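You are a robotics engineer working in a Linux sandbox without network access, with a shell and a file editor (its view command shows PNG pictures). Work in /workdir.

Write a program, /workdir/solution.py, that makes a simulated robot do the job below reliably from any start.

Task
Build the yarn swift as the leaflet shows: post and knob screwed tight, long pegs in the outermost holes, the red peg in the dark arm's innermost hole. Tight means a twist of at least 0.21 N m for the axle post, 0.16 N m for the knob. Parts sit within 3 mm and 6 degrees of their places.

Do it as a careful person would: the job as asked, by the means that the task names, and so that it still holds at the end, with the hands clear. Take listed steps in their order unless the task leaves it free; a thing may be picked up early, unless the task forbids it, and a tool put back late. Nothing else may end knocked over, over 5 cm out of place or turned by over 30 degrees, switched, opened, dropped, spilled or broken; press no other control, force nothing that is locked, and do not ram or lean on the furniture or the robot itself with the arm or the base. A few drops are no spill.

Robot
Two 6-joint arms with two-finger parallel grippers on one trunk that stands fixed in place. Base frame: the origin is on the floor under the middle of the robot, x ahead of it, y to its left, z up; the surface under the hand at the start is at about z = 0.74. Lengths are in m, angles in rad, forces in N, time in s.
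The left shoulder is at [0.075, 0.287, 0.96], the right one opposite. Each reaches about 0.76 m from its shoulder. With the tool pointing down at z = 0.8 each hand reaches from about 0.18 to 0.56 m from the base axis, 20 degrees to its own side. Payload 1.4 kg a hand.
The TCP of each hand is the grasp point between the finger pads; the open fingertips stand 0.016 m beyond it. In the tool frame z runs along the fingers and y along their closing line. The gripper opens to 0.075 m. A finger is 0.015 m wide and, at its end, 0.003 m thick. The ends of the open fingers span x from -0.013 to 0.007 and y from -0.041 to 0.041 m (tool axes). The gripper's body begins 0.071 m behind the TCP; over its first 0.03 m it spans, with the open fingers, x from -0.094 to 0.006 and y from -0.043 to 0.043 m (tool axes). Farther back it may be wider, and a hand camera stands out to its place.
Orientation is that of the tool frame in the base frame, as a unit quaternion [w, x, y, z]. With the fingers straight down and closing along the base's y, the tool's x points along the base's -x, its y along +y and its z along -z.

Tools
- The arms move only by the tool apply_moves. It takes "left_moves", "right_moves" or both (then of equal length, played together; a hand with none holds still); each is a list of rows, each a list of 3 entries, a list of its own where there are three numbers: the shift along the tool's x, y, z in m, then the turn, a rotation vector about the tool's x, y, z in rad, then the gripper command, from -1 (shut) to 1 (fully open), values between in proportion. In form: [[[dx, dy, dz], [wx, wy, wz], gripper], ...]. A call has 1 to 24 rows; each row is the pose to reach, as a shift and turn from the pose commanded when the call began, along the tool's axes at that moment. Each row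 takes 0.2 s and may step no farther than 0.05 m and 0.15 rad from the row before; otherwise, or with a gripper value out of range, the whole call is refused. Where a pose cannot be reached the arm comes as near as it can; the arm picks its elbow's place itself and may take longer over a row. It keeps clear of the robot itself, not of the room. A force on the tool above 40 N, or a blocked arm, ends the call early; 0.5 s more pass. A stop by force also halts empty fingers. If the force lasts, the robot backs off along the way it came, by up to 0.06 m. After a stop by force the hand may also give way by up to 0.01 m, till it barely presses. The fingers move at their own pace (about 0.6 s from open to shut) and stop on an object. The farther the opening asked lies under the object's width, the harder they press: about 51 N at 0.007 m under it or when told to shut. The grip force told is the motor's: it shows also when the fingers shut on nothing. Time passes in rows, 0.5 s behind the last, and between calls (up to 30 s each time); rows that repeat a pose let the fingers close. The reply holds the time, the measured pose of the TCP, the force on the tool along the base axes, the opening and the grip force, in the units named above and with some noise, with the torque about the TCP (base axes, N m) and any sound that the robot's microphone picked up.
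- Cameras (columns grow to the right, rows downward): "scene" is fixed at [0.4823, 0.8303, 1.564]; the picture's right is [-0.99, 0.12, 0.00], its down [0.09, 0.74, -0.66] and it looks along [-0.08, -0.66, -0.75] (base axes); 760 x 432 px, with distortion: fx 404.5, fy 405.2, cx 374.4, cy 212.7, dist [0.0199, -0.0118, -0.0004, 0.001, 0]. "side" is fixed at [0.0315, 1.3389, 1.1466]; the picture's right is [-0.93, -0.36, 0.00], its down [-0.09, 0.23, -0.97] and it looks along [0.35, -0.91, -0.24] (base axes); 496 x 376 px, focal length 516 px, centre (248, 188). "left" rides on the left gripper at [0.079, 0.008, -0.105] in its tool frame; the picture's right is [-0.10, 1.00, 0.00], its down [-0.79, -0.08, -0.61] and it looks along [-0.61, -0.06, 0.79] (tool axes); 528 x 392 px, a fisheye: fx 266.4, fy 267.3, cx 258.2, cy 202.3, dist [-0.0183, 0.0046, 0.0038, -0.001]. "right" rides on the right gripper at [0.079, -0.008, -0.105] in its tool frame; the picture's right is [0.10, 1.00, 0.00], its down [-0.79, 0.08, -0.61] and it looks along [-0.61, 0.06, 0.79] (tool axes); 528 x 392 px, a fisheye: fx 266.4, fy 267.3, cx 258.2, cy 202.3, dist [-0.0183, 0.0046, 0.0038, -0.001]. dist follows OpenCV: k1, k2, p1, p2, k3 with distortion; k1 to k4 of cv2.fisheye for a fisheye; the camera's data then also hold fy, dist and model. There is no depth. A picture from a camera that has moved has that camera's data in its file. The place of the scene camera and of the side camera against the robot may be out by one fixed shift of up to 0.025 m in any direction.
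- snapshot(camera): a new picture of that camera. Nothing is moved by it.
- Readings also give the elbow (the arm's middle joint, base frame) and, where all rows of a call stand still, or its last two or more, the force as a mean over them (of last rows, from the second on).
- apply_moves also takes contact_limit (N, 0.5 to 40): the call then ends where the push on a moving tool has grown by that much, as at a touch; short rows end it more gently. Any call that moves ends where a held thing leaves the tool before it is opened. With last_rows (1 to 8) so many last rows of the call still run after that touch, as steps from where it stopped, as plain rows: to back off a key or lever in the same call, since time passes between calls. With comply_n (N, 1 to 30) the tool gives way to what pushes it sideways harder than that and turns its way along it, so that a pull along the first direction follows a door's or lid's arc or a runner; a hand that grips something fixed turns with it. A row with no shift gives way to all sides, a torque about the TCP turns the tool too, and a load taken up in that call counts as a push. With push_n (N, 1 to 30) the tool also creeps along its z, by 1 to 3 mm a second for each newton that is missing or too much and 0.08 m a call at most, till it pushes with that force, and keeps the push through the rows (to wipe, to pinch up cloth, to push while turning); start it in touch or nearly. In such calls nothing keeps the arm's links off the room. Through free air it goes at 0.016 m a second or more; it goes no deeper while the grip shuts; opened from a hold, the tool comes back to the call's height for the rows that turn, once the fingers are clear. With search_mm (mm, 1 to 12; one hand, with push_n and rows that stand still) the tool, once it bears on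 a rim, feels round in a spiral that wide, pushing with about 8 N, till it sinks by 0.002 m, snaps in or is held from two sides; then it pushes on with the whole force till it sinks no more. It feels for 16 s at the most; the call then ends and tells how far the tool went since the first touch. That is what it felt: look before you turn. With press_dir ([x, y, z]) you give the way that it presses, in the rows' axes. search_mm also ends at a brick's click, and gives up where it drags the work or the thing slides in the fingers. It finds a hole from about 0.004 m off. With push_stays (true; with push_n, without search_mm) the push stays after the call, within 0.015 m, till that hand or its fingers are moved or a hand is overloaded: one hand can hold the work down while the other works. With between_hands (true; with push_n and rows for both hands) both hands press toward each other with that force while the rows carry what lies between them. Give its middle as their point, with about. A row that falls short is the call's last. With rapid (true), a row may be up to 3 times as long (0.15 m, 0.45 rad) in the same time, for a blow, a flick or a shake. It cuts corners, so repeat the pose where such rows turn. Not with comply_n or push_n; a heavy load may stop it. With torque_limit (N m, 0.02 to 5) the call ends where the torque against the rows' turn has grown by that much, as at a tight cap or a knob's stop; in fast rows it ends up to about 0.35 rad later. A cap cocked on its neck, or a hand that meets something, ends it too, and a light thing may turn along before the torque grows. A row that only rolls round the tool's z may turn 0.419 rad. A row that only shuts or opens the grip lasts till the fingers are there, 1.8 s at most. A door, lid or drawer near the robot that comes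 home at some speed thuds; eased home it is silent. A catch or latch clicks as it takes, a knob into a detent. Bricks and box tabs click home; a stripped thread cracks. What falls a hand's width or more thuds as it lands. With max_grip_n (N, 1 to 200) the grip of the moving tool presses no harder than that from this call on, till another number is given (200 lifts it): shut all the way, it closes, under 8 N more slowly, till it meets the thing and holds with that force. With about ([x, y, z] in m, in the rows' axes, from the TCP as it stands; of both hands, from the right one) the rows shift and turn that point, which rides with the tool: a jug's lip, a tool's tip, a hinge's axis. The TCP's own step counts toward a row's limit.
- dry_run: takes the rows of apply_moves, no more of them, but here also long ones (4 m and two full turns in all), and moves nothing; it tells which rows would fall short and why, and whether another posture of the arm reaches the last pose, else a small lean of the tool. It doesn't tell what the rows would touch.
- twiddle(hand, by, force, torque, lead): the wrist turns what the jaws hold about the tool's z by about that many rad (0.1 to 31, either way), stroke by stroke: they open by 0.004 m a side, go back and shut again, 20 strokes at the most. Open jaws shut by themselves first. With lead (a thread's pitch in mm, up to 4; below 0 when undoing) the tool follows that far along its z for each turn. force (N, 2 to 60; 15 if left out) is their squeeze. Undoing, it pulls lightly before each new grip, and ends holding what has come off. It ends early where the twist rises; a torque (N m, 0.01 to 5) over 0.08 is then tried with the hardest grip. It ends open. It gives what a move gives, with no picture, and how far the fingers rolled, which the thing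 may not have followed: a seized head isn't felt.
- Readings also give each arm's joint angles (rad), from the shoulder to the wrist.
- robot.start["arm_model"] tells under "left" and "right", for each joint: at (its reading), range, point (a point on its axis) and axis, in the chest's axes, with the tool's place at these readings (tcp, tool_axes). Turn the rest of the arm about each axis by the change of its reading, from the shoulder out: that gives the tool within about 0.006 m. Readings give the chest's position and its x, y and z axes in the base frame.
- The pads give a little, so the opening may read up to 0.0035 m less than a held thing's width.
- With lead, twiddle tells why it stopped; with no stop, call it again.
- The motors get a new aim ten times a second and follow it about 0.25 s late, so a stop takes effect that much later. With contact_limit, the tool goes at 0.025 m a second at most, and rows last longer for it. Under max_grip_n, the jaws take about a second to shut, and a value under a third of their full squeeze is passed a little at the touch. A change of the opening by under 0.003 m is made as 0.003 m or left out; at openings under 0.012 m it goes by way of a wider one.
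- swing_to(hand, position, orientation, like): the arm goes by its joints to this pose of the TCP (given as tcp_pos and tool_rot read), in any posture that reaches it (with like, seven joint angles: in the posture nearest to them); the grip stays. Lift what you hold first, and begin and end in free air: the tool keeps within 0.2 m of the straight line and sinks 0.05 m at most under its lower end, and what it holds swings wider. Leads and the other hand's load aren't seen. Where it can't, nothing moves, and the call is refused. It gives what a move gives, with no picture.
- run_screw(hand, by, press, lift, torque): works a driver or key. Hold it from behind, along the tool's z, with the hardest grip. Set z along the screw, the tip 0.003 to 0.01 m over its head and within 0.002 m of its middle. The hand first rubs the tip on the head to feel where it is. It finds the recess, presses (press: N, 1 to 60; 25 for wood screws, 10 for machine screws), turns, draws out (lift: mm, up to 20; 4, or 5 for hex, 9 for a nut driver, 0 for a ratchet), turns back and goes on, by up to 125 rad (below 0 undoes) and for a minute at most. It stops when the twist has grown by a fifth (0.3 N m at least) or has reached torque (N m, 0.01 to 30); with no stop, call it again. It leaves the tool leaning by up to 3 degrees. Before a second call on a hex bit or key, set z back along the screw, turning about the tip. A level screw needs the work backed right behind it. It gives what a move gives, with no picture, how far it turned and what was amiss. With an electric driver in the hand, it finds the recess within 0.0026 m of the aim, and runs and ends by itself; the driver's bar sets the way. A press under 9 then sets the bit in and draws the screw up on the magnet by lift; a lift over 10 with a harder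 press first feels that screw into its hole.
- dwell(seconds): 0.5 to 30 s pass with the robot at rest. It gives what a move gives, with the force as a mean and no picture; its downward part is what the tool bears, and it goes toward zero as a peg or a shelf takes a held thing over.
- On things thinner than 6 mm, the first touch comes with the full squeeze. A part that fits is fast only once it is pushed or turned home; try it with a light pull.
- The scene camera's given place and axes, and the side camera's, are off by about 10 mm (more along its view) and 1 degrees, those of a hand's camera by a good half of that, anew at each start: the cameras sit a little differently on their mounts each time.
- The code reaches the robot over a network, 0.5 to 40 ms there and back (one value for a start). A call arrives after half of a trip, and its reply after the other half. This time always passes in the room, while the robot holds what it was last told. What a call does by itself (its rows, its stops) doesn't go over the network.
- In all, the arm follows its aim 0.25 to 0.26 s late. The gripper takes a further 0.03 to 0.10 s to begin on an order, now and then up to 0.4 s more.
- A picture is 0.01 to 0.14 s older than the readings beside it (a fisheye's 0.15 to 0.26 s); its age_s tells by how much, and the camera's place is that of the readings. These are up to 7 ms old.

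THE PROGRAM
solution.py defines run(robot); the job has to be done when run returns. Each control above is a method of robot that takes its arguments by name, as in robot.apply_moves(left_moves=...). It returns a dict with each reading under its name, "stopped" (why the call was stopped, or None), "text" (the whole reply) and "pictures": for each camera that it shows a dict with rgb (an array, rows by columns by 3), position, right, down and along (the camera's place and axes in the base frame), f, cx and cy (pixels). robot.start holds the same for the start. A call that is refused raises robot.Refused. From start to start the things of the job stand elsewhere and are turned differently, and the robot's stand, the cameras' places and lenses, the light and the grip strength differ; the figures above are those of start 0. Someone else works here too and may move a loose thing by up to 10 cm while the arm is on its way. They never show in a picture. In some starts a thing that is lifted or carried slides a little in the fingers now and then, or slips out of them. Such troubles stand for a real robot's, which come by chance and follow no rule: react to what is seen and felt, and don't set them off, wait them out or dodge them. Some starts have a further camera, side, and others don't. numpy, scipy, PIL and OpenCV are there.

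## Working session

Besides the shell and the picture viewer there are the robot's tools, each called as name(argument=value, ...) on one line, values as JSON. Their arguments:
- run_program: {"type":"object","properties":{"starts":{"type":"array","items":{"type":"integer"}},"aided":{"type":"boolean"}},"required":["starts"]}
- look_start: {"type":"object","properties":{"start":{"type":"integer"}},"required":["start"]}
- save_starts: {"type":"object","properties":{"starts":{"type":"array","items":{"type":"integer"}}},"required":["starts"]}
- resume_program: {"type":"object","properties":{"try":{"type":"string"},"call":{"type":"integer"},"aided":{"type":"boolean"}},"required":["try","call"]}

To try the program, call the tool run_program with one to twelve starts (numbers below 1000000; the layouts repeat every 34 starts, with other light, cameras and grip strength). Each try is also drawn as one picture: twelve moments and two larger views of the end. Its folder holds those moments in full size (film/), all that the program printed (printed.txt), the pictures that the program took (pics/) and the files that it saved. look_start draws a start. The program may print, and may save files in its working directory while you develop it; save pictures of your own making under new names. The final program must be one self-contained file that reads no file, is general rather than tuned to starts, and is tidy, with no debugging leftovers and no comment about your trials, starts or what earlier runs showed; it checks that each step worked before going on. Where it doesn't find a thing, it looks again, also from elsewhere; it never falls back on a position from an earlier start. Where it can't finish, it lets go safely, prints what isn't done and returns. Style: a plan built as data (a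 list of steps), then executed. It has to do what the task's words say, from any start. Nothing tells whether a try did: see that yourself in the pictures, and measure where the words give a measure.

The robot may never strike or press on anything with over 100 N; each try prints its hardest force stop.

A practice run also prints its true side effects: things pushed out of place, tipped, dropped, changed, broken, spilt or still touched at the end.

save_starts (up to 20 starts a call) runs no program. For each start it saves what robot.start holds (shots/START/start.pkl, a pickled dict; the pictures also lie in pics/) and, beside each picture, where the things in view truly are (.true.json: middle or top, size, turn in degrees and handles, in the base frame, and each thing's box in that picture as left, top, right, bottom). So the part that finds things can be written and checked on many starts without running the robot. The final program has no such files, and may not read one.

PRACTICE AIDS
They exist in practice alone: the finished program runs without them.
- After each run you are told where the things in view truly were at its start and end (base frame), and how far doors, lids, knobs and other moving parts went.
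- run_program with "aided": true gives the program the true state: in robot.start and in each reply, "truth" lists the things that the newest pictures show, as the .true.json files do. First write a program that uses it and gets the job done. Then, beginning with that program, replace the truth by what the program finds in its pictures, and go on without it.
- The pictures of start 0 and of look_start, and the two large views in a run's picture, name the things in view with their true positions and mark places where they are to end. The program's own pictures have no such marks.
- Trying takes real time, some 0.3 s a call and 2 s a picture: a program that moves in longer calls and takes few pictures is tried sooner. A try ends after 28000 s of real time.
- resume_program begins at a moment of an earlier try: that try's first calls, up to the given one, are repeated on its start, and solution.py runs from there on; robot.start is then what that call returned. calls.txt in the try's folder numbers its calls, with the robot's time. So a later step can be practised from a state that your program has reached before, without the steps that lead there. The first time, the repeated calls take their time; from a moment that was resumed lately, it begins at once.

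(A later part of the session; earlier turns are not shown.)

```bash
cd /workdir && cat src/j_grasps.py src/c_shapes.py
```

```text
# ---------------------------------------------------------------- choosing hands, grasps and regrasps

HOVER = 0.04
# Poses of a part that are all as good, how far above them it has to come in, and the largest
# angle between the fingers and the part's axis that will do.
Place = namedtuple("Place", "poses rise steepest", defaults=(HOVER, PI))
Hop = namedtuple("Hop", "arm grasp source target")
HOP_COST = 2.0
FINGERTIP = MM * np.array([1, 0, 13.5])
PAD = MM * np.array([(x, 0, z) for z in range(-24, 17) for x in range(int(0.9 * z) - 18, 8)])


def pinch(tilt, x, low, high):
    """A grasp at x whose fingertips come down to low, with the pads centred on what lies below high."""
    axes = tool_axes(0, tilt)
    pad = PAD @ axes.T
    height = low - pad[:, 2].min()
    return frame((x - pad[pad[:, 2] + height < high, 0].mean(), 0, height), axes)


def grasps_for(shape):
    """Tool frames in the part's frame, and how much each is liked."""
    tilts = DEG * np.array([-30, -15, 0, 15, 30, 40, 46])
    if not shape.round:
        places = [x for x in (0, 0.035, -0.035, 0.06, -0.06, 0.085, -0.085, 0.11, -0.11)
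                  if abs(x) < shape.length / 3]
        found = [(pinch(tilt, x, 3 * MM, shape.height), -10 * abs(x) - tilt ** 2) for x in places for tilt in tilts]
    elif shape.height < shape.width:
        found = [(pinch(tilt, 0, 1.5 * MM, shape.height), -tilt ** 2) for tilt in tilts]
    else:
        height = shape.body[1] - min(0.018, 0.4 * (shape.body[1] - shape.body[0]))
        found = [(frame(height * Z, tool_axes(0, tilt)) @ frame(-depth * Z), -0.5 * tilt ** 2 - 100 * depth)
                 for tilt in DEG * np.arange(-120, 121, 15)
                 for depth in ((6 * MM,) if shape.width > 0.02 else (3 * MM, 11 * MM))]
    frames, merits = map(np.array, zip(*found))
    return frames, merits - merits.max()


GRASPS = {shape: grasps_for(shape) for shape in SHAPES.values()}


def opening_for(shape):
    return shape.width + 0.02


def rise_over(shape, pose):
    return 0.06 if len(shape.stances) > 1 and lean(pose) < PI / 4 else HOVER


def stance_of(part):
    return part.shape.stances[-1 if lean(part.pose) > PI / 4 else 0]


def as_it_lies(shape, pose):
    return Place(equivalents(shape, pose), rise_over(shape, pose))


def equivalents(shape, pose):
    """The poses in which a part looks the same from outside."""
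    if not shape.round:
        return np.array([pose, pose @ HALF_TURN])
    if lean(pose) < PI / 4:
        return pose @ frame(axes=spins(2, np.arange(24) * PI / 12))
    level = math.atan2(pose[2, 1], pose[2, 0])
    return pose @ frame(axes=spins(2, np.array([level, level + PI])))


def ease(arm, tools, rise, least=0.04):
    """How easily an arm reaches tool frames from above; minus infinity where it doesn't."""
    spare = np.minimum(*(freedom(*arm.joints_for(shifted(tools, height * Z))) for height in (0, rise)))
    return np.where(spare > least, 3 * np.minimum(spare, 0.3) - 0.9, -np.inf)


def rate(space, arm, shape, place, grasps):
    """Scores, by pose and grasp, for holding a part at a place."""
    tools = place.poses[:, None] @ grasps
    scores = np.where(-grasps[:, 2, 2] >= math.cos(place.steepest), ease(arm, tools, place.rise), -np.inf)
    lifted = balls_at(shape, shifted(place.poses[0], place.rise * Z))
    if (distance_to(lifted[:, :3], SHELF) - lifted[:, 3]).min() < 0.008:
        scores[:] = -np.inf
    for height in (0, place.rise / 2, place.rise):
        fit = np.isfinite(scores)
        if fit.any():
            joints = arm.joints_for(shifted(tools[fit], height * Z))[0]
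            clearance = space.clearance(arm, joints, opening_for(shape), grazing=0.015)
            scores[fit] += np.where(clearance > 2 * MM, 30 * np.minimum(clearance - 0.012, 0), -np.inf)
    return scores


def balls_at(shape, poses):
    centres = apply(poses, shape.balls[:, :3])
    return np.concatenate([centres, 0 * centres[..., :1] + shape.balls[:, 3:]], -1)


def from_shoulder(points, side):
    return norm(points[..., :2] - [0.06, 0.3 * side])


def awkwardness(part):
    """How far a part lies from where the hands work well."""
    centres = apply(part.pose, part.shape.balls[:, :3])
    far = min(from_shoulder(centres.mean(0), side) for side in SIDES.values())
    return max(0, far - 0.45) + 2 * max(0, 0.22 - centres[:, 0].min())


def touch_points(part):
    """Places on top of a part at which the fingertips can drag it."""
    shape = part.shape
    if not shape.round:
        return apply(part.pose, [(sign * x, 0, shape.height) for x in (0.03, 0.08, 0.13) for sign in (1, -1)])
    if lean(part.pose) < PI / 4:
        return apply(part.pose, [shape.height * Z])
    return apply(part.pose, shape.balls[:, :3]) + shape.balls[:, 3:] * Z


def touches(arm, point):
    """Tool frames that set the shut fingertips on a point, and how much each is liked."""
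    out = point - [0.06, 0.3 * arm.side, 0]
    tilts, rolls = np.reshape(np.meshgrid(DEG * np.array([0, 25, 40, 50, 56, 62, 68]), outward(PI / 4, 2)), (2, -1))
    axes = tool_axes(math.atan2(out[1], out[0]), tilts, rolls)
    return frame(point + 3 * MM * Z - axes @ FINGERTIP, axes), -0.2 * tilts ** 2 - 0.1 * np.abs(rolls)


def dragged(part, point, shift, stages=4):
    """The poses through which a part trails behind a point of it that is dragged."""
    poses, step, balls = [part.pose], shift / stages, part.shape.balls
    middle = np.average(balls[:, :3], 0, balls[:, 3] ** 3)
    extent = np.average(norm(balls[:, :3] - middle) + balls[:, 3], 0, balls[:, 3] ** 3)
    for stage in range(stages):
        lever = (point + stage * step - apply(poses[-1], middle)) * [1, 1, 0]
        turn = np.cross(lever, step) / (extent ** 2 + lever @ lever)
        poses.append(shifted(turned(poses[-1], point + stage * step, turn), step))
    return np.array(poses[1:])


def gap_between(poses, shape, other):
    """Distance from a shape at some poses to a part."""
    centres = apply(inv(other.pose) @ poses, shape.balls[:, :3])
    return (distance_to(centres, other.shape.bounds) - shape.balls[:, 3]).min(-1)


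def free_poses(space, shape):
    """Poses in which a part can be set down on the table, clear of everything."""
    spots = GRID[56:124:7, 80:290:8].reshape(-1, 3)
    found = []
    for stance in shape.stances:
        yaws = np.arange(0, 2 * PI if shape.round else PI, PI / 8 if stance.length else 7)
        poses = (frame(spots[:, None], spins(2, yaws)) @ stance.pose).reshape(-1, 4, 4)
        balls = balls_at(shape, poses)
        on_table = space.room.read(space.room.inland, balls).min(1) > 0.02
        found.append(poses[on_table][space.around(balls[on_table]).min(1) > 0.02])
    return np.concatenate(found)


def rate_all(space, arms, shape, place):
    """Scores for all grasps of the first arm and then of the second."""
    grasps, merits = GRASPS[shape]
    return np.concatenate([rate(space, arm, shape, place, grasps).max(0) + merits / 2 for arm in arms])


def plan_hop(space, arms, part, source, goal, spots, direct=True):
    """The first pick and place of the best chain of at most three that brings a part to its goal.

    spots() lists places for a regrasp; they are rated by reach alone until a chain leads
    through them.
    """
    shape, places = part.shape, [source, goal]
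    grasps, merits = GRASPS[shape]

    def rated(place):
        return rate_all(space, arms, shape, place)

    scores = np.array([rated(place) for place in places])
    if not np.isfinite(scores).any(1).all():
        return None
    chain = [0, 1]
    if not direct or (scores[0] + scores[1]).max() < -HOP_COST:
        places += spots()
        rough = [np.concatenate([ease(arm, place.poses[::1 + len(place.poses) // 8, None] @ grasps, place.rise).max(0)
                                 + merits / 2 for arm in arms]) for place in places[2:]]
        scores, checked = np.vstack([scores] + rough), {0, 1}
        while (chain := best_chain(scores, direct)) and not checked.issuperset(chain):
            for index in set(chain) - checked:
                scores[index] = rated(places[index])
                checked.add(index)
    if not chain:
        return None
    which, grasp = divmod((scores[0] + scores[chain[1]]).argmax(), len(grasps))
    arm = arms[which]
    start = source.poses[rate(space, arm, shape, source, grasps[[grasp]]).argmax()]
    return Hop(arm, inv(part.pose) @ start @ grasps[grasp], source, places[chain[1]])


def best_chain(scores, direct):
    """Indices of places from the start (0) to the goal (1); scores are by place and grasp."""
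    first, last = (scores + scores[0]).max(1), (scores + scores[1]).max(1)
    first[:2] = last[:2] = -np.inf
    via = (first + last).argmax()
    chains = [((scores[0] + scores[1]).max(), [0, 1]), (first[via] + last[via] - HOP_COST, [0, via, 1])]
    arrive, leave = scores + first[:, None], scores + last[:, None]
    grasp = (arrive.max(0) + leave.max(0)).argmax()
    chains.append((arrive[:, grasp].max() + leave[:, grasp].max() - 2 * HOP_COST,
                   [0, arrive[:, grasp].argmax(), leave[:, grasp].argmax(), 1]))
    score, chain = max(chains[not direct:], key=lambda entry: entry[0])
    return chain if np.isfinite(score) else None


# ---------------------------------------------------------------- the parts' shapes

EDGE_SPACING = 3 * MM
# Colours against the table's: log blue/red, log green/red and log brightness.
Colour = namedtuple("Colour", "mean spread")
WOOD = Colour((-1.03, -0.44, -0.02), (0.13, 0.08, 0.45))
WALNUT = Colour((-0.8, -0.44, -0.45), (0.13, 0.08, 0.3))
BEECH = Colour((-0.89, -0.38, 0.15), (0.12, 0.07, 0.4))
MAPLE = Colour((-0.69, -0.28, 0.42), (0.1, 0.06, 0.35))
WHITE = Colour((-0.42, -0.19, 0.55), (0.1, 0.07, 0.3))
BLACK = Colour((-0.37, -0.18, -0.8), (0.14, 0.1, 0.4))
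RED = Colour((-1.55, -1.28, -0.65), (0.35, 0.3, 0.5))
BLUE = Colour((0, 0, -0.1), (0.12, 0.08, 0.5))
LYING = spins(1, PI / 2)
# A way to rest on the table: the pose over the middle of the footprint, the footprint's length
# (0 for a round one) and width, and two heights between which the part fills it.
Stance = namedtuple("Stance", "pose length width heights")


class Shape:
    """Edges to look for and solids to avoid. The origin is the middle of the underside."""

    def __init__(self, colour):
        self.colour = colour
        self.edges, self.flanks, self.heads, self.solids, self.balls = [], [], [], [], []

    def line(self, start, end, face, other_face):
        count = max(2, int(norm(end - start) / EDGE_SPACING))
        for share in (np.arange(count) + 0.5) / count:
            self.edges.append([start + share * (end - start), unit(end - start), face, other_face])

    def ring(self, centre, radius, face, is_hole=False):
        count = max(10, int(2 * PI * radius / EDGE_SPACING))
        for turn in spins(2, np.arange(count) * 2 * PI / count):
            self.edges.append([centre + radius * turn[:, 0], turn[:, 1], face,
                               face if is_hole else turn[:, 0]])

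    def finish(self):
        self.edges, self.solids, self.balls = map(np.array, (self.edges, self.solids, self.balls))
        top = (self.solids[:, 2] + self.solids[:, 5]).max()
        sides = (np.abs(self.solids[:, :2]) + self.solids[:, 3:5]).max(0)
        self.bounds = np.r_[0, 0, top / 2, sides, top / 2, 0]

    def seen_from(self, eye):
        """Points on the edges that face the eye, their ways, outer sides and outline flags."""
        points, ways, face, other_face = self.edges.transpose(1, 0, 2)
        first, second = (((eye - points) * n).sum(1) > 0 for n in (face, other_face))
        kept = first | second
        found = [(points[kept], ways[kept], (face + other_face)[kept], (first ^ second)[kept])]
        for radius, low, high in self.flanks:
            if radius < norm(eye[:2]):
                heights = strung(low * Z, high * Z, EDGE_SPACING)[1:-1]
                for sign in (1, -1):
                    angle = math.atan2(eye[1], eye[0]) + sign * math.acos(radius / norm(eye[:2]))
                    out = spins(2, angle)[:, 0] + 0 * heights
                    found.append((heights + radius * out, Z + 0 * out, out,
                                  np.full(len(out), radius > 4 * MM)))
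        for radius, height in self.heads:
            sight = unit(eye - height * Z)
            across, angles = unit(np.cross(Z, sight)), np.linspace(0.2, PI - 0.2, 8)[:, None]
            out = np.cos(angles) * across + np.sin(angles) * np.cross(sight, across)
            found.append((height * Z + radius * out, np.cross(sight, out), out, np.ones(8, bool)))
        return [np.concatenate(column) for column in zip(*found)]


def hidden_by(solids, eye, points, slack=0.4 * MM):
    """Which lines of sight pass through one of the solids."""
    ray = points - eye
    ray = np.where(np.abs(ray) < 1e-9, 1e-9, ray)
    hidden = np.zeros(len(points), bool)
    for solid in solids:
        start = eye - solid[:3]
        a, b = (slack - solid[3:6] - start) / ray, (solid[3:6] - slack - start) / ray
        enter, leave = np.minimum(a, b).max(1), np.maximum(a, b).min(1)
        if solid[6]:
            square, cross = (ray[:, :2] ** 2).sum(1), ray[:, :2] @ start[:2]
            root = np.sqrt(np.maximum(
                0, cross ** 2 - square * (start[:2] @ start[:2] - (solid[6] - slack) ** 2)))
            enter = np.maximum(enter, (-cross - root) / square)
            leave = np.minimum(leave, (-cross + root) / square)
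        hidden |= (enter < leave) & (enter < 1) & (leave > 0)
    return hidden


class Bar(Shape):
    """A bar along x with a half-lap notch in its top (1), its underside (-1) or neither."""
    round = False

    def __init__(self, colour, length, width, height, notch=0, holes=(), stud=0.0):
        super().__init__(colour)
        self.length, self.width, self.height = length, width, height
        end, side, middle = length / 2, width / 2, height / 2
        cut = [(side, height), (side, middle), (-side, middle), (-side, height)] if notch else []
        profile = [(-end, 0), (end, 0), (end, height)] + cut + [(-end, height)]
        if notch < 0:
            profile = [(-x, height - z) for x, z in profile]
        corners = np.array([(x, 0, z) for x, z in profile])
        faces = unit(np.cross(Y, np.roll(corners, -1, 0) - corners))
        for i, corner in enumerate(corners):
            self.line(corner - side * Y, corner + side * Y, faces[i - 1], faces[i])
            for way in (Y, -Y):
                self.line(corners[i - 1] + side * way, corner + side * way, faces[i - 1], way)
        for x, radius in holes:
            self.ring(x * X + (middle if notch > 0 and x == 0 else height) * Z, radius, Z, True)
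        self.solids = [(0, 0, middle, end, side, middle, 0)]
        if notch:
            self.solids = [(sign * (end + side) / 2, 0, middle, (end - side) / 2, side, middle, 0)
                           for sign in (1, -1)]
            self.solids.append((0, 0, middle - notch * middle / 2, end, side, middle / 2, 0))
        if stud:
            self.solids.append((0, 0, stud / 2, 4 * MM, 4 * MM, stud / 2, 4 * MM))
        for y in (side - middle, middle - side):
            self.balls += [(x, y, middle, middle) for x in strung([middle - end], [end - middle], 0.02)[:, 0]]
        self.stances = [Stance(frame(), length, width, (2 * MM, height - 2 * MM))]
        self.finish()


class Turned(Shape):
    """A part that is round about z: sections of radius, lower and upper end; a ball as head."""
    round = True

    def __init__(self, colour, sections, hole=0.0, head=0.0):
        super().__init__(colour)
        self.height = sections[-1][2] + 2 * head
        for radius, low, high in sections:
            self.flanks.append((radius, low, high))
            self.solids.append((0, 0, (low + high) / 2, radius, radius, (high - low) / 2, radius))
            if radius > 4 * MM and colour is not BLACK:
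                self.ring(low * Z, radius, -Z)
            if radius > 4 * MM and not head:
                self.ring(high * Z, radius, Z)
            size = min(radius, (high - low) / 2)
            rim = spins(2, np.arange(8 if size < radius else 1) * PI / 4)[..., 0] * (radius - size)
            for height in np.unique(strung([low + size], [high - size], 0.012)):
                self.balls += [(x, y, height, size) for x, y, _ in rim]
        if hole:
            self.ring(self.height * Z, hole, Z, True)
        if head:
            self.heads.append((head, self.height - head))
            self.balls.append((0, 0, self.height - head, head))
            self.solids.append((0, 0, self.height - head) + (0.75 * head,) * 4)
        radius, low, high = max(sections)
        self.width, self.body = 2 * radius, (low, high)
        self.stances = [Stance(frame(), 0, self.width, (low + MM, high - MM))]
        if self.height > self.width:
            self.stances.append(Stance(frame((-(low + high) / 2, 0, radius), LYING), high - low,
                                       self.width, (0.6 * radius, 1.4 * radius)))
        self.finish()


OUTER_HOLE, INNER_HOLE = 0.19, 0.075
ARM_HOLES = [(0, 4.5 * MM)] + [(sign * x, 5 * MM) for sign in (1, -1) for x in (OUTER_HOLE, 0.16, 0.13)]
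BASE = Bar(WOOD, 0.3, 0.04, 0.024, 1, stud=0.036)
FOOT = Bar(WOOD, 0.3, 0.04, 0.024, -1, [(0, 4.5 * MM)])
DARK_ARM = Bar(WALNUT, 0.42, 0.032, 0.02, 1, ARM_HOLES)
LIGHT_ARM = Bar(MAPLE, 0.42, 0.032, 0.02, -1, ARM_HOLES)
HOLDER = Bar(BEECH, 0.27, 0.05, 0.022)
WASHER = Turned(WHITE, [(0.02, 0, 0.008)], 4.5 * MM)
KNOB = Turned(BLACK, [(0.0167, 0, 0.02)], 4 * MM)
POST = Turned(WOOD, [(0.015, 0, 0.045), (0.004, 0.045, 0.082), (0.003, 0.082, 0.0945)])
LONG_PEG = Turned(WOOD, [(0.0045, 0, 0.017), (0.008, 0.017, 0.102)], head=0.0075)
RED_PEG = Turned(RED, [(0.0045, 0, 0.017), (0.008, 0.017, 0.052)], head=0.0075)
```

```bash
cd /workdir && cat src/b_arm.py dev.py && grep -h MARK runs/024_start1/printed.txt runs/024_start1/notes.txt 2>/dev/null | tr '\n' ';'; ls runs | tail -20; cat solution.py; nproc
```

```text
# ---------------------------------------------------------------- the robot's build

SIDES = {"left": 1, "right": -1}
UPPER_ARM, FOREARM, CRANK = 0.264, math.hypot(0.245, 0.06), math.atan2(0.06, 0.245)
WRIST_DROP = 0.074
WRIST_TO_TCP = np.array([0.044, 0, 0.1663])
LOWEST = np.array([-2.583, -1.536, 0.035, -1.536, 0.035, -2.059])
HIGHEST = np.array([3.019, 2.059, 3.054, 1.536, 3.107, 2.059])
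JOINT_STIFFNESS = np.array([80, 75, 70, 9, 9, 9])
FULL_GAP = 0.075
SHELF = np.array([-0.04, 0, 0.8275, 0.2, 0.45, 0.0275, 0])
MAST = np.array([-0.05, 0, 1.3, 0.11, 0.11, 0.6, 0])
MOUNTS = {
    1: frame((0.0793, 0.008, -0.105), rot([-0.4964, -0.5476, 1.6013])),
    -1: frame((0.0793, -0.008, -0.105), rot([-0.5335, -0.4841, 1.4150])),
}
# Outline of the two fingers as a hand's camera sees it: x, distance behind the pad, z.
FINGER_OUTLINES = MM * np.array([
    [[-79.9, 4.17, -68.2], [-17.5, -0.13, 0.33], [-4.33, -0.23, 14.64], [7.66, 0.87, 16.46],
     [6.54, 7.13, -12.78], [6.47, 24.38, -53.98], [6.1, 25.15, -62.8]],
    [[-65.8, 3.33, -52.4], [-12.8, -0.1, 6.02], [1.98, -0.08, 16.02], [6.48, 2.2, 16.09],
     [6.18, 7.61, -12.46], [5.66, 23.65, -50.02], [4.05, 24.89, -67.3]]])
# Balls that fill a finger (y counts from its pad) and the rest of a hand: x, y, z, radius.
FINGER_BALLS = MM * np.array(
    [(x, y, z, r) for xs, y, z, r in [
        ((-2, 4), 1.5, 13.5, 3), ((-10, 2), 2.5, 4, 4), ((-20, -9, 2), 3, -8, 5),
        ((-34, -17, -1), 6, -25, 7), ((-48, -26, -4), 10, -42, 10),
        ((-63, -35, -7), 13, -60, 13)] for x in xs])
BODY_BALLS = MM * np.array(
    [(x, y, -87, 18) for x in (-78, -44, -10) for y in (-28, 0, 28)]
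    + [(-44, 0, -125, 40), (-44, 0, -166, 40), (-85, 0, -166, 35),
       (15, 0, -125, 18), (50, 0, -125, 18), (88, 0, -117, 23)])
# Balls along the links: from which joint, how far toward the next, radius.
LINK_BALLS = [(3, 0, 0.045), (2, 0.75, 0.04), (2, 0.5, 0.045), (2, 0.25, 0.05), (2, 0, 0.05),
              (1, 0.7, 0.045), (1, 0.35, 0.045), (1, 0, 0.055), (0, 0, 0.055)]
# Masses of the links, placed in the same way.
LINK_MASSES = [(1, 0.49, 1.2), (2, 0.49, 1.0), (3, 0.3, 0.45), (4, 0, 0.4)]


def forward(side, joints):
    """Tool frames, and points and directions of the six joints' axes, for joint angles."""
    slew, shoulder, elbow, pitch, yaw, roll = np.moveaxis(joints, -1, 0)
    plane = spins(2, -side * slew)
    out = plane[..., 0]

    def link(length, angle):
        return length * (np.sin(angle)[..., None] * out + np.cos(angle)[..., None] * Z)

    slope = shoulder + elbow + pitch - PI
    root = np.array([0.06, 0.3 * side, 0.96]) + 0 * out
    points = [root - 0.06 * Z, root + 0.02 * out]
    points.append(points[-1] + link(UPPER_ARM, shoulder))
    points.append(points[-1] + link(FOREARM, shoulder + elbow - CRANK))
    points += [points[-1] - link(WRIST_DROP, slope)] * 2
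    pitched = plane @ spins(1, slope)
    yawed = pitched @ spins(0, side * (yaw - PI / 2))
    axes = yawed @ spins(2, side * roll) @ DOWN
    ways = [-side * plane[..., 2]] + [plane[..., 1]] * 3
    ways += [side * pitched[..., 0], side * yawed[..., 2]]
    return (frame(points[-1] + axes @ WRIST_TO_TCP, axes),
            np.stack(points, -2), np.stack(ways, -2))


def backward(side, tools):
    """Joint angles for tool frames, and the cosine of the elbow's bend (over 1: too far)."""
    wrist = apply(tools, -WRIST_TO_TCP) - [0.06, 0.3 * side, 0.96]
    bearing = np.arctan2(wrist[..., 1], wrist[..., 0])
    axes = spins(2, -bearing) @ tools[..., :3, :3]
    yaw = np.arcsin(np.clip(axes[..., 1, 2], -1, 1))
    slope = np.arctan2(-axes[..., 0, 2], -axes[..., 2, 2])
    out = norm(wrist[..., :2]) - 0.02 + WRIST_DROP * np.sin(slope)
    up = wrist[..., 2] + WRIST_DROP * np.cos(slope)
    stretch = (out ** 2 + up ** 2 - UPPER_ARM ** 2 - FOREARM ** 2) / (2 * UPPER_ARM * FOREARM)
    bend = np.arccos(np.clip(stretch, -1, 1))
    shoulder = np.arctan2(out, up) - np.arctan2(FOREARM * np.sin(bend),
                                                UPPER_ARM + FOREARM * np.cos(bend))
    rest = spins(0, -yaw) @ spins(1, -slope) @ axes @ DOWN
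    joints = [-side * bearing, shoulder, bend + CRANK, slope + PI - shoulder - bend - CRANK,
              PI / 2 + side * yaw, side * np.arctan2(rest[..., 1, 0], rest[..., 0, 0])]
    return np.stack(joints, -1), stretch


def along_links(points, table):
    return np.stack([points[..., i, :] * (1 - share) + points[..., i + 1, :] * share
                     for i, share, _ in table], -2)


def gravity_torques(side, joints):
    tools, points, ways = forward(side, joints)
    centres = np.concatenate([along_links(points, LINK_MASSES),
                              apply(tools, [[-0.039, 0, -0.086]])], -2)
    weights = 9.81 * np.array([mass for _, _, mass in LINK_MASSES] + [0.6])
    borne = np.arange(5) + 1 >= np.arange(6)[:, None]
    levers = ((centres[..., None, :, :] - points[..., None, :]) * (borne * weights)[..., None]).sum(-2)
    return (ways * np.cross(levers, -Z)).sum(-1)


def joint_jacobian(side, joints):
    tool, points, ways = forward(side, joints)
    return np.r_[np.cross(ways, tool[:3, 3] - points).T, ways.T]


def hand_balls(gap):
    finger = FINGER_BALLS + [0, gap / 2, 0, 0]
    return np.r_[finger, finger * [1, -1, 1, 1], BODY_BALLS]
import sys; sys.path.insert(0,'/workdir')
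import swift as S
from swift import *
import json,glob,pickle,time
from mont import mont
np.set_printoptions(precision=3,suppress=True,linewidth=220)
def things(s):
    th={}
    for f in glob.glob(f'/workdir/shots/{s%34}/pics/*.true.json'):
        for t in json.load(open(f))['things']: th[(t['name'],tuple(t['centre']))]=t
    return list(th.values())
NAMES={'swift base':'base','cross foot':'foot','dark arm':'dark arm','light arm':'light arm','peg holder':'holder','knob':'knob','axle post':'post','short peg':'red peg'}
def truthposes(th):
    out={}; k={'glide washer':0,'long peg':0}
    for t in sorted(th,key=lambda t:t['centre'][0]):
        n=t['name']; c=t['centre']; y=np.radians(t['yaw'])
        if n in k: k[n]+=1; name=n.replace('glide ','')+f' {k[n]}'
        elif n in NAMES: name=NAMES[n]
        else: continue
        if n=='axle post' and t['tilt']>45: T=frame(c,rot(Z*y)@LYING)@frame((0,0,-.047))
        else: T=frame((c[0],c[1],t['foot_top_z'][0]),rot(Z*(y+(PI/2 if n=='peg holder' else 0))))
        out[name]=T
    return out
def shots(run):
    L=pickle.load(open(run+'/log.pkl','rb')); out=[]; last=None
    for l in L:
        if 'left_tcp_pos' in l[2]: last=l[2]
        if l[0]=='snapshot': out.append((l[1]['camera'],last,l[2]['pic']))
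    return out
def q6(r,h): return np.delete(r[h+'_joint angles'],2)
def draw(w,v,k=2,targets=None,mask=True):
    im=np.clip(v.image*(0.6+0.4*v.clear[...,None] if mask else 1),0,255).astype(np.uint8)
    im=cv2.resize(im[...,::-1],None,fx=k,fy=k,interpolation=cv2.INTER_CUBIC)
    for t,(m,_) in w.matches(v,targets or w.known(),2.0).items():
        for p,ok in zip(m.pixels,(m.strength>0)&(np.abs(m.shifts)<1.2)): cv2.circle(im,tuple(np.round(((p+.5)*k-.5)*16).astype(int).tolist()),10,(0,255,0) if ok else (0,0,255),-1,cv2.LINE_AA,4)
    return im
class Log:
    """robot proxy that records calls"""
    def __init__(s,robot):
        s.r=robot; s.Refused=robot.Refused; s.start=robot.start; s.log=[('start',{},{k:v for k,v in robot.start.items() if k!='pictures'})]; s.n=0
        s.log[0][2]['pictures']={k:s.pack(v) for k,v in robot.start.get('pictures',{}).items() if k in SIDES}
    def pack(s,p): return dict(p,rgb=cv2.imencode('.png',p['rgb'])[1])
    def __getattr__(s,name):
        f=getattr(s.r,name)
        def g(**k):
            s.n+=1
            try: r=f(**k)
            except s.Refused as e: s.log.append((name,k,{'refused':str(e)})); raise
            e=dict(r); e['pictures']={c:s.pack(p) for c,p in (r.get('pictures') or {}).items()}; s.log.append((name,k,e)); return r
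        return g
    def save(s): pickle.dump(s.log,open('log.pkl','wb'))
def unpack(e):
    e=dict(e); e['pictures']={c:dict(p,rgb=cv2.imdecode(p['rgb'],1)) for c,p in e.get('pictures',{}).items()}; return e
class Replay:
    class Refused(Exception): pass
    def __init__(s,run): s.log=pickle.load(open(run+'/log.pkl','rb')); s.start=unpack(s.log[0][2]); s.n=0
    def __getattr__(s,name):
        def g(**k):
            s.n+=1; n,kk,e=s.log[s.n]; assert n==name,(s.n,n,name)
            if 'refused' in e: raise s.Refused(e['refused'])
            return unpack(e)
        return g
def mmdeg(t): return np.round(t*([1000]*3+[57.3]*3),1)

class _P(pickle.Pickler):
    def persistent_id(s,o):
        if isinstance(o,Shape): return next(k for k,v in SHAPES.items() if v is o)
        if isinstance(o,(Log,Replay)): return 'robot'
class _U(pickle.Unpickler):
    def persistent_load(s,k): return s.robot if k=='robot' else SHAPES[k]
def save(job,f): _P(open(f,'wb')).dump(job.__dict__)
def load(cls,f,robot=None):
    u=_U(open(f,'rb')); u.robot=robot; job=cls.__new__(cls); job.__dict__.update(u.load()); return job
MARK s1 call 29;MARK s2 call 29;MARK s3 call 29;MARK s4 call 46;MARK s5 call 66;MARK s6 call 180;MARK s7 call 267;MARK s8 call 294;MARK s9 call 317;MARK s10 call 343;MARK s11 call 492;MARK s12 call 517;MARK s13 call 563;MARK s14 call 611;MARK s15 call 652;MARK s16 call 657;MARK s17 call 684;MARK s18 call 696;MARK s19 call 697;017_start2
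018_start0
019_start0
020_start0
021_start0
022_start0
023_start2
023_start4
024_start1
024_start14
024_start16
024_start2
024_start21
024_start27
024_start28
024_start3
024_start5
024_start6
024_start8
024_start9
import os; os.environ['OMP_NUM_THREADS']=os.environ['OPENBLAS_NUM_THREADS']='1'
import sys; sys.path.insert(0,'/workdir')
from x import go
def run(robot): go(robot)
2
```

```bash
cd /workdir && cat src/e_world.py src/f_find.py
```

```text
# ---------------------------------------------------------------- what is believed to be where

def spread(shift, turn):
    """Six standard deviations from those of the shift in mm and the turn in degrees."""
    return np.r_[np.broadcast_to(shift, 3) * MM, np.broadcast_to(turn, 3) * DEG]


ANYWHERE = spread(30, 20)
ON_TABLE = spread((np.inf, np.inf, 0.1), (0.05, 0.05, np.inf))
# What all edges of a part in one picture may be off by together.
PICTURE_BIAS = np.diag(spread(0.15, 0.06) ** 2)


class Arm:
    """An arm's readings, and the errors that lie between them and its true pose."""
    # Rows: stand (shift, turn); then by joint: zero, give under torque, backlash, passing slack.
    USUAL = np.array([spread(0, (0, -0.75, 0)), np.zeros(6), DEG * np.array([0, 0.06, 0.05, 0.4, 0.7, 0]),
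                      DEG * np.array([-0.11, -0.03, -0.03, 0, 0, 0]), np.zeros(6)])
    DOUBT = np.array([spread(10, 0.35), spread(6, 2.8), DEG * np.array([0, 0.03, 0.04, 0.3, 0.4, 0]),
                      spread(0.8, 0.04), spread(1.2, 0.13)])

    def __init__(self, name):
        self.name, self.side = name, SIDES[name]
        self.parent, self.state = None, self.USUAL
        self.joints, self.drift = None, np.zeros(6)
        self.gap, self.table_tone, self.camera = FULL_GAP, None, None

    def correct(self, step):
        self.state = self.state + step.reshape(5, 6)

    def stand(self):
        pivot = frame((0.06, 0.3 * self.side, 0.9))
        return nudge(pivot, self.state[0]) @ inv(pivot)

    def true_joints(self, joints):
        _, zero, give, backlash, slack = self.state
        return joints + zero + give * gravity_torques(self.side, joints) + backlash * self.drift + slack

    def tool_at(self, joints):
        return self.stand() @ forward(self.side, self.true_joints(joints))[0]

    def joints_for(self, tools):
        """Joint readings that put the true tool at these frames, and the stretch it takes."""
        joints, stretch = backward(self.side, inv(self.stand()) @ tools)
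        return 2 * joints - self.true_joints(joints), stretch

    def bearing_down(self, tools, force):
        """The poses to aim at so that the soft joints press straight down at these frames."""
        joints = self.joints_for(tools)[0]
        frames, points, ways = forward(self.side, joints)
        torques = (ways * np.cross(frames[..., None, :3, 3] - points, -force * Z)).sum(-1)
        return self.tool_at(joints + torques / JOINT_STIFFNESS)

    @property
    def pose(self):
        return self.tool_at(self.joints)

    def jacobian(self, size):
        by_joint = joint_jacobian(self.side, self.true_joints(self.joints))
        matrix = np.zeros((6, size))
        matrix[:, self.span] = np.hstack([
            carry((0.06, 0.3 * self.side, 0.9), self.pose[:3, 3]), by_joint,
            by_joint * gravity_torques(self.side, self.joints), by_joint * self.drift, by_joint])
        return matrix

    def balls(self, joints=None, gap=None):
        """Balls that fill the hand and then the links, for one posture or many."""
        joints = self.joints if joints is None else joints
        tools, points, _ = forward(self.side, self.true_joints(joints))
        hand = hand_balls(self.gap if gap is None else gap)
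        centres = np.concatenate([apply(tools, hand[:, :3]), along_links(points, LINK_BALLS)], -2)
        radii = np.r_[hand[:, 3], [radius for _, _, radius in LINK_BALLS]]
        return np.concatenate([apply(self.stand(), centres), 0 * centres[..., :1] + radii[:, None]], -1)


class Body:
    """A part or a camera. Its state is its pose in its parent: an arm, a part or the room."""

    def __init__(self, name, shape=None, parent=None, local=None):
        self.name, self.shape, self.parent, self.state = name, shape, parent, local
        self.last_seen = frame((0.45, 0, TABLE))

    @property
    def local(self):
        return self.state

    @property
    def pose(self):
        return self.parent.pose @ self.state if self.parent else self.state

    @property
    def root(self):
        return self.parent.root if isinstance(self.parent, Body) and self.parent.shape else self

    @property
    def mover(self):
        """The part with which this one moves: its root, or the dark arm that turns on the post."""
        return self if self.root is self or self.shape is DARK_ARM else self.parent.mover

    def rides_on(self, other):
        return self is other or self.root is not self and self.parent.rides_on(other)

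    def correct(self, step):
        if self.state is not None:
            self.state = nudge(self.state, step)

    def jacobian(self, size):
        matrix = np.zeros((6, size))
        matrix[:, self.span] = np.eye(6)
        if self.parent is None:
            return matrix
        outer = self.parent.pose
        return both(outer) @ matrix + carry(outer[:3, 3], apply(outer, self.state[:3, 3])) @ self.parent.jacobian(size)


class World:
    """A Kalman filter over both arms, their cameras and all parts."""

    def __init__(self, shapes):
        self.arms = {name: Arm(name) for name in SIDES}
        self.parts = {name: Body(name, shape) for name, shape in shapes.items()}
        self.members, self.cov, self.random = [], np.zeros((0, 0)), np.random.default_rng(0)
        for arm in self.arms.values():
            arm.camera = Body("camera", parent=arm, local=MOUNTS[arm.side])
            self.enrol(arm, Arm.DOUBT.ravel())
            self.enrol(arm.camera, spread((4, 4, 5.5), 0.4))
        for part in self.parts.values():
            self.enrol(part, ANYWHERE)

    def enrol(self, member, doubt):
        member.span = slice(len(self.cov), len(self.cov) + len(doubt))
        self.members.append(member)
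        self.cov = linalg.block_diag(self.cov, np.diag(doubt ** 2))

    def known(self):
        return [part for part in self.parts.values() if part.root.state is not None]

    def other(self, arm):
        return next(other for other in self.arms.values() if other is not arm)

    def held_by(self, arm):
        return next((part for part in self.parts.values() if part.parent is arm), None)

    def remember(self):
        return self.cov.copy(), [(member.parent, member.state) for member in self.members]

    def recall(self, memory):
        self.cov = memory[0].copy()
        for member, (parent, state) in zip(self.members, memory[1]):
            member.parent, member.state = parent, state

    @contextmanager
    def supposing(self, part, local):
        """For planning: the belief with a part at another pose in its parent."""
        state, part.state = part.state, local
        yield
        part.state = state

    def correct(self, step):
        for member in self.members:
            member.correct(step[member.span])

    def move_arm(self, arm, joints):
        """Takes new joint readings; the slack seen at the old ones fades with the way gone."""
        change = joints - (joints if arm.joints is None else arm.joints)
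        arm.joints, arm.drift = joints, np.clip(arm.drift + change / 0.003, -1, 1)
        kept = np.exp(-np.abs(change) / 0.15 - norm(change) / 1.5 - 0.01)
        slack = np.arange(arm.span.stop - 6, arm.span.stop)
        arm.state = arm.state * np.r_[np.ones((4, 6)), [kept]]
        self.cov[slack] *= kept[:, None]
        self.cov[:, slack] *= kept
        self.cov[slack, slack] += Arm.DOUBT[4] ** 2 * (1 - kept ** 2)

    def revisit(self, view):
        """Takes an arm back, in thought, to where a picture was taken."""
        if view.arm.joints is not view.joints:
            self.move_arm(view.arm, view.joints)

    def forget(self, part):
        if part.root.state is not None:
            part.last_seen = part.pose
        part.parent = part.state = None

    def put(self, part, parent, local, doubt):
        """Forgets what was known of a part and starts from a new guess."""
        part.parent, part.state = parent, local
        self.cov[part.span] = self.cov[:, part.span] = 0
        self.loosen(part, doubt)

    def loosen(self, part, doubt):
        self.cov[part.span, part.span] += np.diag(doubt ** 2)

    def attach(self, part, parent):
        """Lets a part ride on another parent from where it is now."""
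        size, pose = len(self.cov), part.pose
        change, rows = np.eye(size), part.jacobian(size)
        if parent is not None:
            rows = both(parent.pose).T @ (rows - carry(parent.pose[:3, 3], pose[:3, 3]) @ parent.jacobian(size))
            pose = inv(parent.pose) @ pose
        change[part.span] = rows
        part.parent, part.state, self.cov = parent, pose, change @ self.cov @ change.T

    def pin(self, part, local, doubt):
        """Takes it as measured that a part has this pose in its parent, where doubt is finite."""
        used = np.isfinite(doubt)
        index = np.arange(part.span.start, part.span.stop)[used]
        gain = self.cov[:, index] @ np.linalg.inv(self.cov[np.ix_(index, index)] + np.diag(doubt[used] ** 2))
        self.correct(gain @ offset(part.local, local)[used])
        self.cov = self.cov - gain @ self.cov[index]

    def against(self, part, other):
        """Jacobian of a part's twist against another member, in the room's axes."""
        size = len(self.cov)
        return part.jacobian(size) - carry(other.pose[:3, 3], part.pose[:3, 3]) @ other.jacobian(size)

    def matches(self, view, targets, limit):
        screens = [([SHELF], frame())] + [(part.shape.solids, inv(part.pose)) for part in self.known()]
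        found = {}
        for target in targets:
            link = self.against(target, view.arm.camera)
            shape, hiding = (view.fingers, []) if target is view.arm else (target.shape, screens)
            match = view.match(shape, target.pose, hiding, link @ self.cov @ link.T, limit)
            if match:
                found[target] = match, link
        return found

    def rough_fit(self, view, found):
        """Searches at random for the best step in those ways in which the doubt spans pixels."""
        links = np.vstack([link for _, link in found.values()])
        values, vectors = np.linalg.eigh(links @ self.cov @ links.T)
        steps = self.cov @ links.T @ vectors[:, values > 1e-10] / np.sqrt(values[values > 1e-10])
        effects = [match.rows @ link @ steps / math.sqrt(len(match.rows)) for match, link in found.values()]
        _, sizes, ways = np.linalg.svd(np.vstack(effects), full_matrices=False)
        steps = steps @ ways[sizes > min(1.0, sizes[0] / 2)][:10].T
        mean, scatter = np.zeros(steps.shape[1]), 1.5 * np.eye(steps.shape[1])
        for blur in (6, 4, 3, 2):
            draws = self.random.multivariate_normal(mean, scatter, 1200)
            scores = sum(view.contrast(match, draws @ (link @ steps).T, blur) for match, link in found.values())
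            best = draws[np.argsort(0.25 * (draws ** 2).sum(1) - scores)[:25]]
            mean, scatter = best[:10].mean(0), np.cov(best.T) + 0.02 * scatter
        return steps @ mean

    def fit(self, view, targets):
        """Corrects the belief by the targets' edges, searching ever closer to them."""
        total, limit, final = np.zeros(len(self.cov)), 7.0, None
        found = self.matches(view, targets, 10.0)
        if any(np.median(match.reach) > 7 for match, _ in found.values()):
            total = self.rough_fit(view, found)
            self.correct(total)
        while found := self.matches(view, targets, limit):
            links = np.vstack([link for _, link in found.values()])
            shared, start = self.cov @ links.T, total
            for _ in range(3):
                terms = [self.weigh(match, link @ (total - start)) for match, link in found.values()]
                weight = linalg.block_diag(*[term[0] for term in terms])
                blend = np.linalg.inv(np.eye(len(links)) + weight @ links @ shared)
                total = shared @ blend @ (np.concatenate([term[1] for term in terms]) + weight @ links @ total)
            self.correct(total - start)
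            final = shared @ blend @ weight @ shared.T
            if limit <= 2:
                break
            limit = max(2.0, 0.7 * max(match.reach.max() for match, _ in found.values()))
        if final is not None:
            self.cov = self.cov - (final + final.T) / 2
        view.camera = view.arm.camera.pose

    @staticmethod
    def weigh(match, twist):
        """Information in a match about the twist, and its pull, with outliers toned down."""
        misses = match.shifts - match.rows @ twist
        scale = np.maximum(0.8, match.reach / 2.5)
        weights = match.weights * (match.strength > 0) / (1 + (misses / scale) ** 2) ** 2 / scale ** 2
        information = match.rows.T @ (match.rows * weights[:, None])
        soften = np.linalg.inv(np.eye(6) + information @ PICTURE_BIAS)
        return soften @ information, soften @ match.rows.T @ (weights * misses)

    def support(self, view, targets):
        """For the targets in view: the share of their outline that is there, and its length."""
        shares = {}
        for target, (match, _) in self.matches(view, targets, 2.0).items():
            hit = (match.strength > 0) & (np.abs(match.shifts) < 1.2)
            ways = unit(match.rows[:, :3]) * np.sqrt(match.weights * match.outline)[:, None]
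            weakest = linalg.eigvalsh(ways[hit].T @ ways[hit] + 1.5 * np.eye(3), ways.T @ ways + 1.5 * np.eye(3))[0]
            length = (ways ** 2).sum()
            shares[target] = min((ways[hit] ** 2).sum() / (length + 1e-9), 1.3 * weakest), length
        return shares


# ---------------------------------------------------------------- finding parts on the table

CELL = 5 * MM
GRID = np.stack(np.meshgrid(np.arange(0, 1, CELL), np.arange(-0.8, 1, CELL), [TABLE], indexing="ij"), -1)[:, :, 0]
LOOKALIKES = {BASE: [FOOT, HOLDER], FOOT: [BASE, HOLDER]}
LONG_PEGS = [f"long peg {number}" for number in (1, 2, 3, 4)]
IN_HOLDER = {name: frame((0.055 * (slot - 2), 0, 0.005)) for slot, name in enumerate(["red peg"] + LONG_PEGS)}
SHAPES = {"holder": HOLDER, "light arm": LIGHT_ARM, "dark arm": DARK_ARM, "base": BASE, "foot": FOOT,
          "knob": KNOB, "washer 1": WASHER, "washer 2": WASHER, "post": POST, "red peg": RED_PEG,
          **dict.fromkeys(LONG_PEGS, LONG_PEG)}
HALF_TURN = frame(axes=spins(2, PI))


def from_above(view, height, *images):
    """What the images show at each cell of the grid, taken at some height over the table."""
    pixels = view.project(apply(inv(view.camera), GRID + height * Z))
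    return [sample(image * view.clear, pixels, 0) for image in images]


def colour_at(view, colour, points):
    return sample(view.likeness(colour) * view.clear, view.project(apply(inv(view.camera), points))[None], 0)[0]


def coverage(view, part, colour):
    """The share of a part's spots in view that show a colour, and the share that is in view."""
    spots = apply(inv(view.camera) @ part.pose, part.shape.balls[:, :3])
    pixels, sizes = view.project(spots)[None], part.shape.balls[:, 3]
    weights = sample(view.clear, pixels, 0)[0] * (sizes == sizes.max())
    return (sample(view.likeness(colour), pixels)[0] @ weights / (weights.sum() + 0.5),
            weights.sum() / (sizes == sizes.max()).sum())


def guesses(views, shape, stance, count):
    """Poses at which a stance's footprint is filled with the shape's colour and ringed by table."""
    sums = 1e-3
    for view in views:
        layers = np.array([from_above(view, height, view.likeness(shape.colour), view.likeness(BLUE), 1)
                           for height in stance.heights])
        clear = layers[:, 2].min(0)
        sums += np.array([layers[:, 0].min(0), layers[:, 1].max(0) * clear, clear]) / norm(GRID - view.camera[:3, 3]) ** 3
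    filled, free = (sums[:2] / (sums[2] + 0.1)).astype(np.float32)
    half = math.ceil(max(stance.length, stance.width) / 2 / CELL) + 4
    cells = np.stack(np.meshgrid(*[np.arange(-half, half + 1) * CELL] * 2, [0], indexing="ij"), -1)[:, :, 0]
    solid = np.r_[0, 0, 0, (stance.length or stance.width) / 2, stance.width / 2, 1,
                  0 if stance.length else stance.width / 2]
    yaws = np.arange(0, PI, min(0.26, 0.028 / stance.length)) if stance.length else [0.0]
    scores = []
    for yaw in yaws:
        depth = distance_to(cells @ spins(2, yaw), solid) / CELL
        inside, ring = np.clip(-depth, 0, 1), np.clip(depth, 0, 1) * (depth < 2.6)
        inside, ring = inside / inside.sum(), ring / ring.sum()
        scores.append(cv2.filter2D(filled, -1, inside - ring) + cv2.filter2D(free, -1, 0.6 * ring - 1.5 * inside))
    best, found = np.max(scores, 0), []
    while len(found) < count and best.max() > 0.3:
        cell = np.unravel_index(best.argmax(), best.shape)
        yaw = yaws[np.argmax([score[cell] for score in scores])]
        found.append(frame(GRID[cell], spins(2, yaw)))
        best[distance_to((GRID - GRID[cell]) @ spins(2, yaw), solid) < 0.012] = 0
    return found


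def overlap(shape, pose, other):
    """How deep a shape lies in a part; below zero if they are apart."""
    centres = apply(inv(other.pose) @ pose, shape.balls[:, :3])
    return max((shape.balls[:, 3] - distance_to(centres, solid)).max() for solid in other.shape.solids)


def lay(world, part, stance):
    """Takes it as known that a part rests on the table in this stance."""
    footprint = part.pose @ inv(stance.pose)
    world.attach(part, None)
    world.pin(part, frame((*footprint[:2, 3], TABLE), spins(2, heading(footprint))) @ stance.pose, ON_TABLE)


def evidence(world, view, part):
    """Edges and colours that speak for a part's shape and pose, less those that are missing."""
    total = -3 * colour_at(view, BLUE, apply(part.pose, part.shape.balls[:, :3])).sum()
    for match, _ in world.matches(view, [part], 2.0).values():
        total += match.weights @ (np.minimum(1, match.strength / 2.5) * (np.abs(match.shifts) < 1.2) - 0.5)
    return total


def fill_holder(world, views):
    """Puts the pegs in the holder, the red one at the end where red is seen."""
    holder, points = world.parts["holder"], apply(IN_HOLDER["red peg"], RED_PEG.balls[2:, :3])
    red = [max(colour_at(view, RED, apply(pose, points)).mean() for view in views)
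           for pose in (holder.pose, holder.pose @ HALF_TURN)]
    if red[1] > red[0]:
        holder.state = holder.state @ HALF_TURN
    for name, seat in IN_HOLDER.items():
        if world.parts[name].state is None:
            world.put(world.parts[name], holder, seat, spread((0.3, 0.3, 0.1), (0.4, 0.4, 0)))
    return max(red) > 0.5


def hole_contrast(views, pose):
    """How much a spot on top of an arm, given by a peg's seat, differs from the wood beside it."""
    points = apply(pose, [(x, 0, 0.017) for x in (-0.013, 0, 0.013)])
    total, weights = 0, 1e-3
    for view in views:
        pixels = view.project(apply(inv(view.camera), points))[None]
        before, hole, after = sample(view.tones, pixels)[0]
        weight = sample(view.clear, pixels, 0).min() / norm(points[1] - view.camera[:3, 3]) ** 3
        total += weight * min(norm(hole - before), norm(hole - after))
        weights += weight
    return total / weights


def try_guess(world, views, part, stance, footprint):
    """Fits a part from a guess. Tells whether the pictures bear it out, and how well."""
    others = [other for other in world.known() if other.root is not part]
    world.revisit(views[0])
    camera = views[0].arm.camera
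    world.put(part, camera, inv(camera.pose) @ footprint @ stance.pose, spread(9, 8))
    lay(world, part, stance)
    for view in views:
        world.revisit(view)
        world.fit(view, [part])
    filled = part.name != "holder" or world.parts["red peg"].state is not None or fill_holder(world, views)
    shares, merit, coloured = [(0, 1e-6)], 0, 0
    for view in views:
        world.revisit(view)
        world.fit(view, [part])
        shares += world.support(view, [part]).values()
        merit += evidence(world, view, part)
        coloured = max(coloured, coverage(view, part, part.shape.colour)[0])
    share, length = np.transpose(shares)
    borne_out = share @ length > 0.58 * length.sum() and length.max() > (12 if part.shape.round else 55)
    if any(overlap(part.shape, part.pose, other) > 3 * MM for other in others):
        return False, -np.inf
    return filled and borne_out and coloured > 0.45, merit


def find(world, views, part):
    """Looks anywhere on the table for a part whose place isn't known."""
    shape, before = part.shape, world.remember()
    for stance in shape.stances[::-1]:
        for footprint in guesses(views, shape, stance, 6):
            middle = apply(footprint, np.mean(stance.heights) * Z)
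            if any(distance_to(apply(inv(other.pose), middle), other.shape.bounds) < 0 for other in world.known()):
                continue
            if footprint[:3, 0] @ part.last_seen[:3, 0] < 0:
                footprint = footprint @ HALF_TURN
            spots = apply(footprint @ stance.pose, shape.balls[:, :3])
            nearest = sorted(views, key=lambda view: view.distance(spots))[:3]
            rivals = [(shape, footprint)] + [(other, footprint) for other in LOOKALIKES.get(shape, [])]
            if shape.round and stance.length:
                rivals.append((shape, footprint @ HALF_TURN))
            results = []
            for part.shape, guess in rivals:
                fits, merit = try_guess(world, nearest, part, stance, guess)
                results.append((merit, fits and part.shape is shape, world.remember()))
                world.recall(before)
            part.shape = shape
            _, fits, memory = max(results, key=lambda result: result[0])
            if fits:
                world.recall(memory)
                return True
    return False
```

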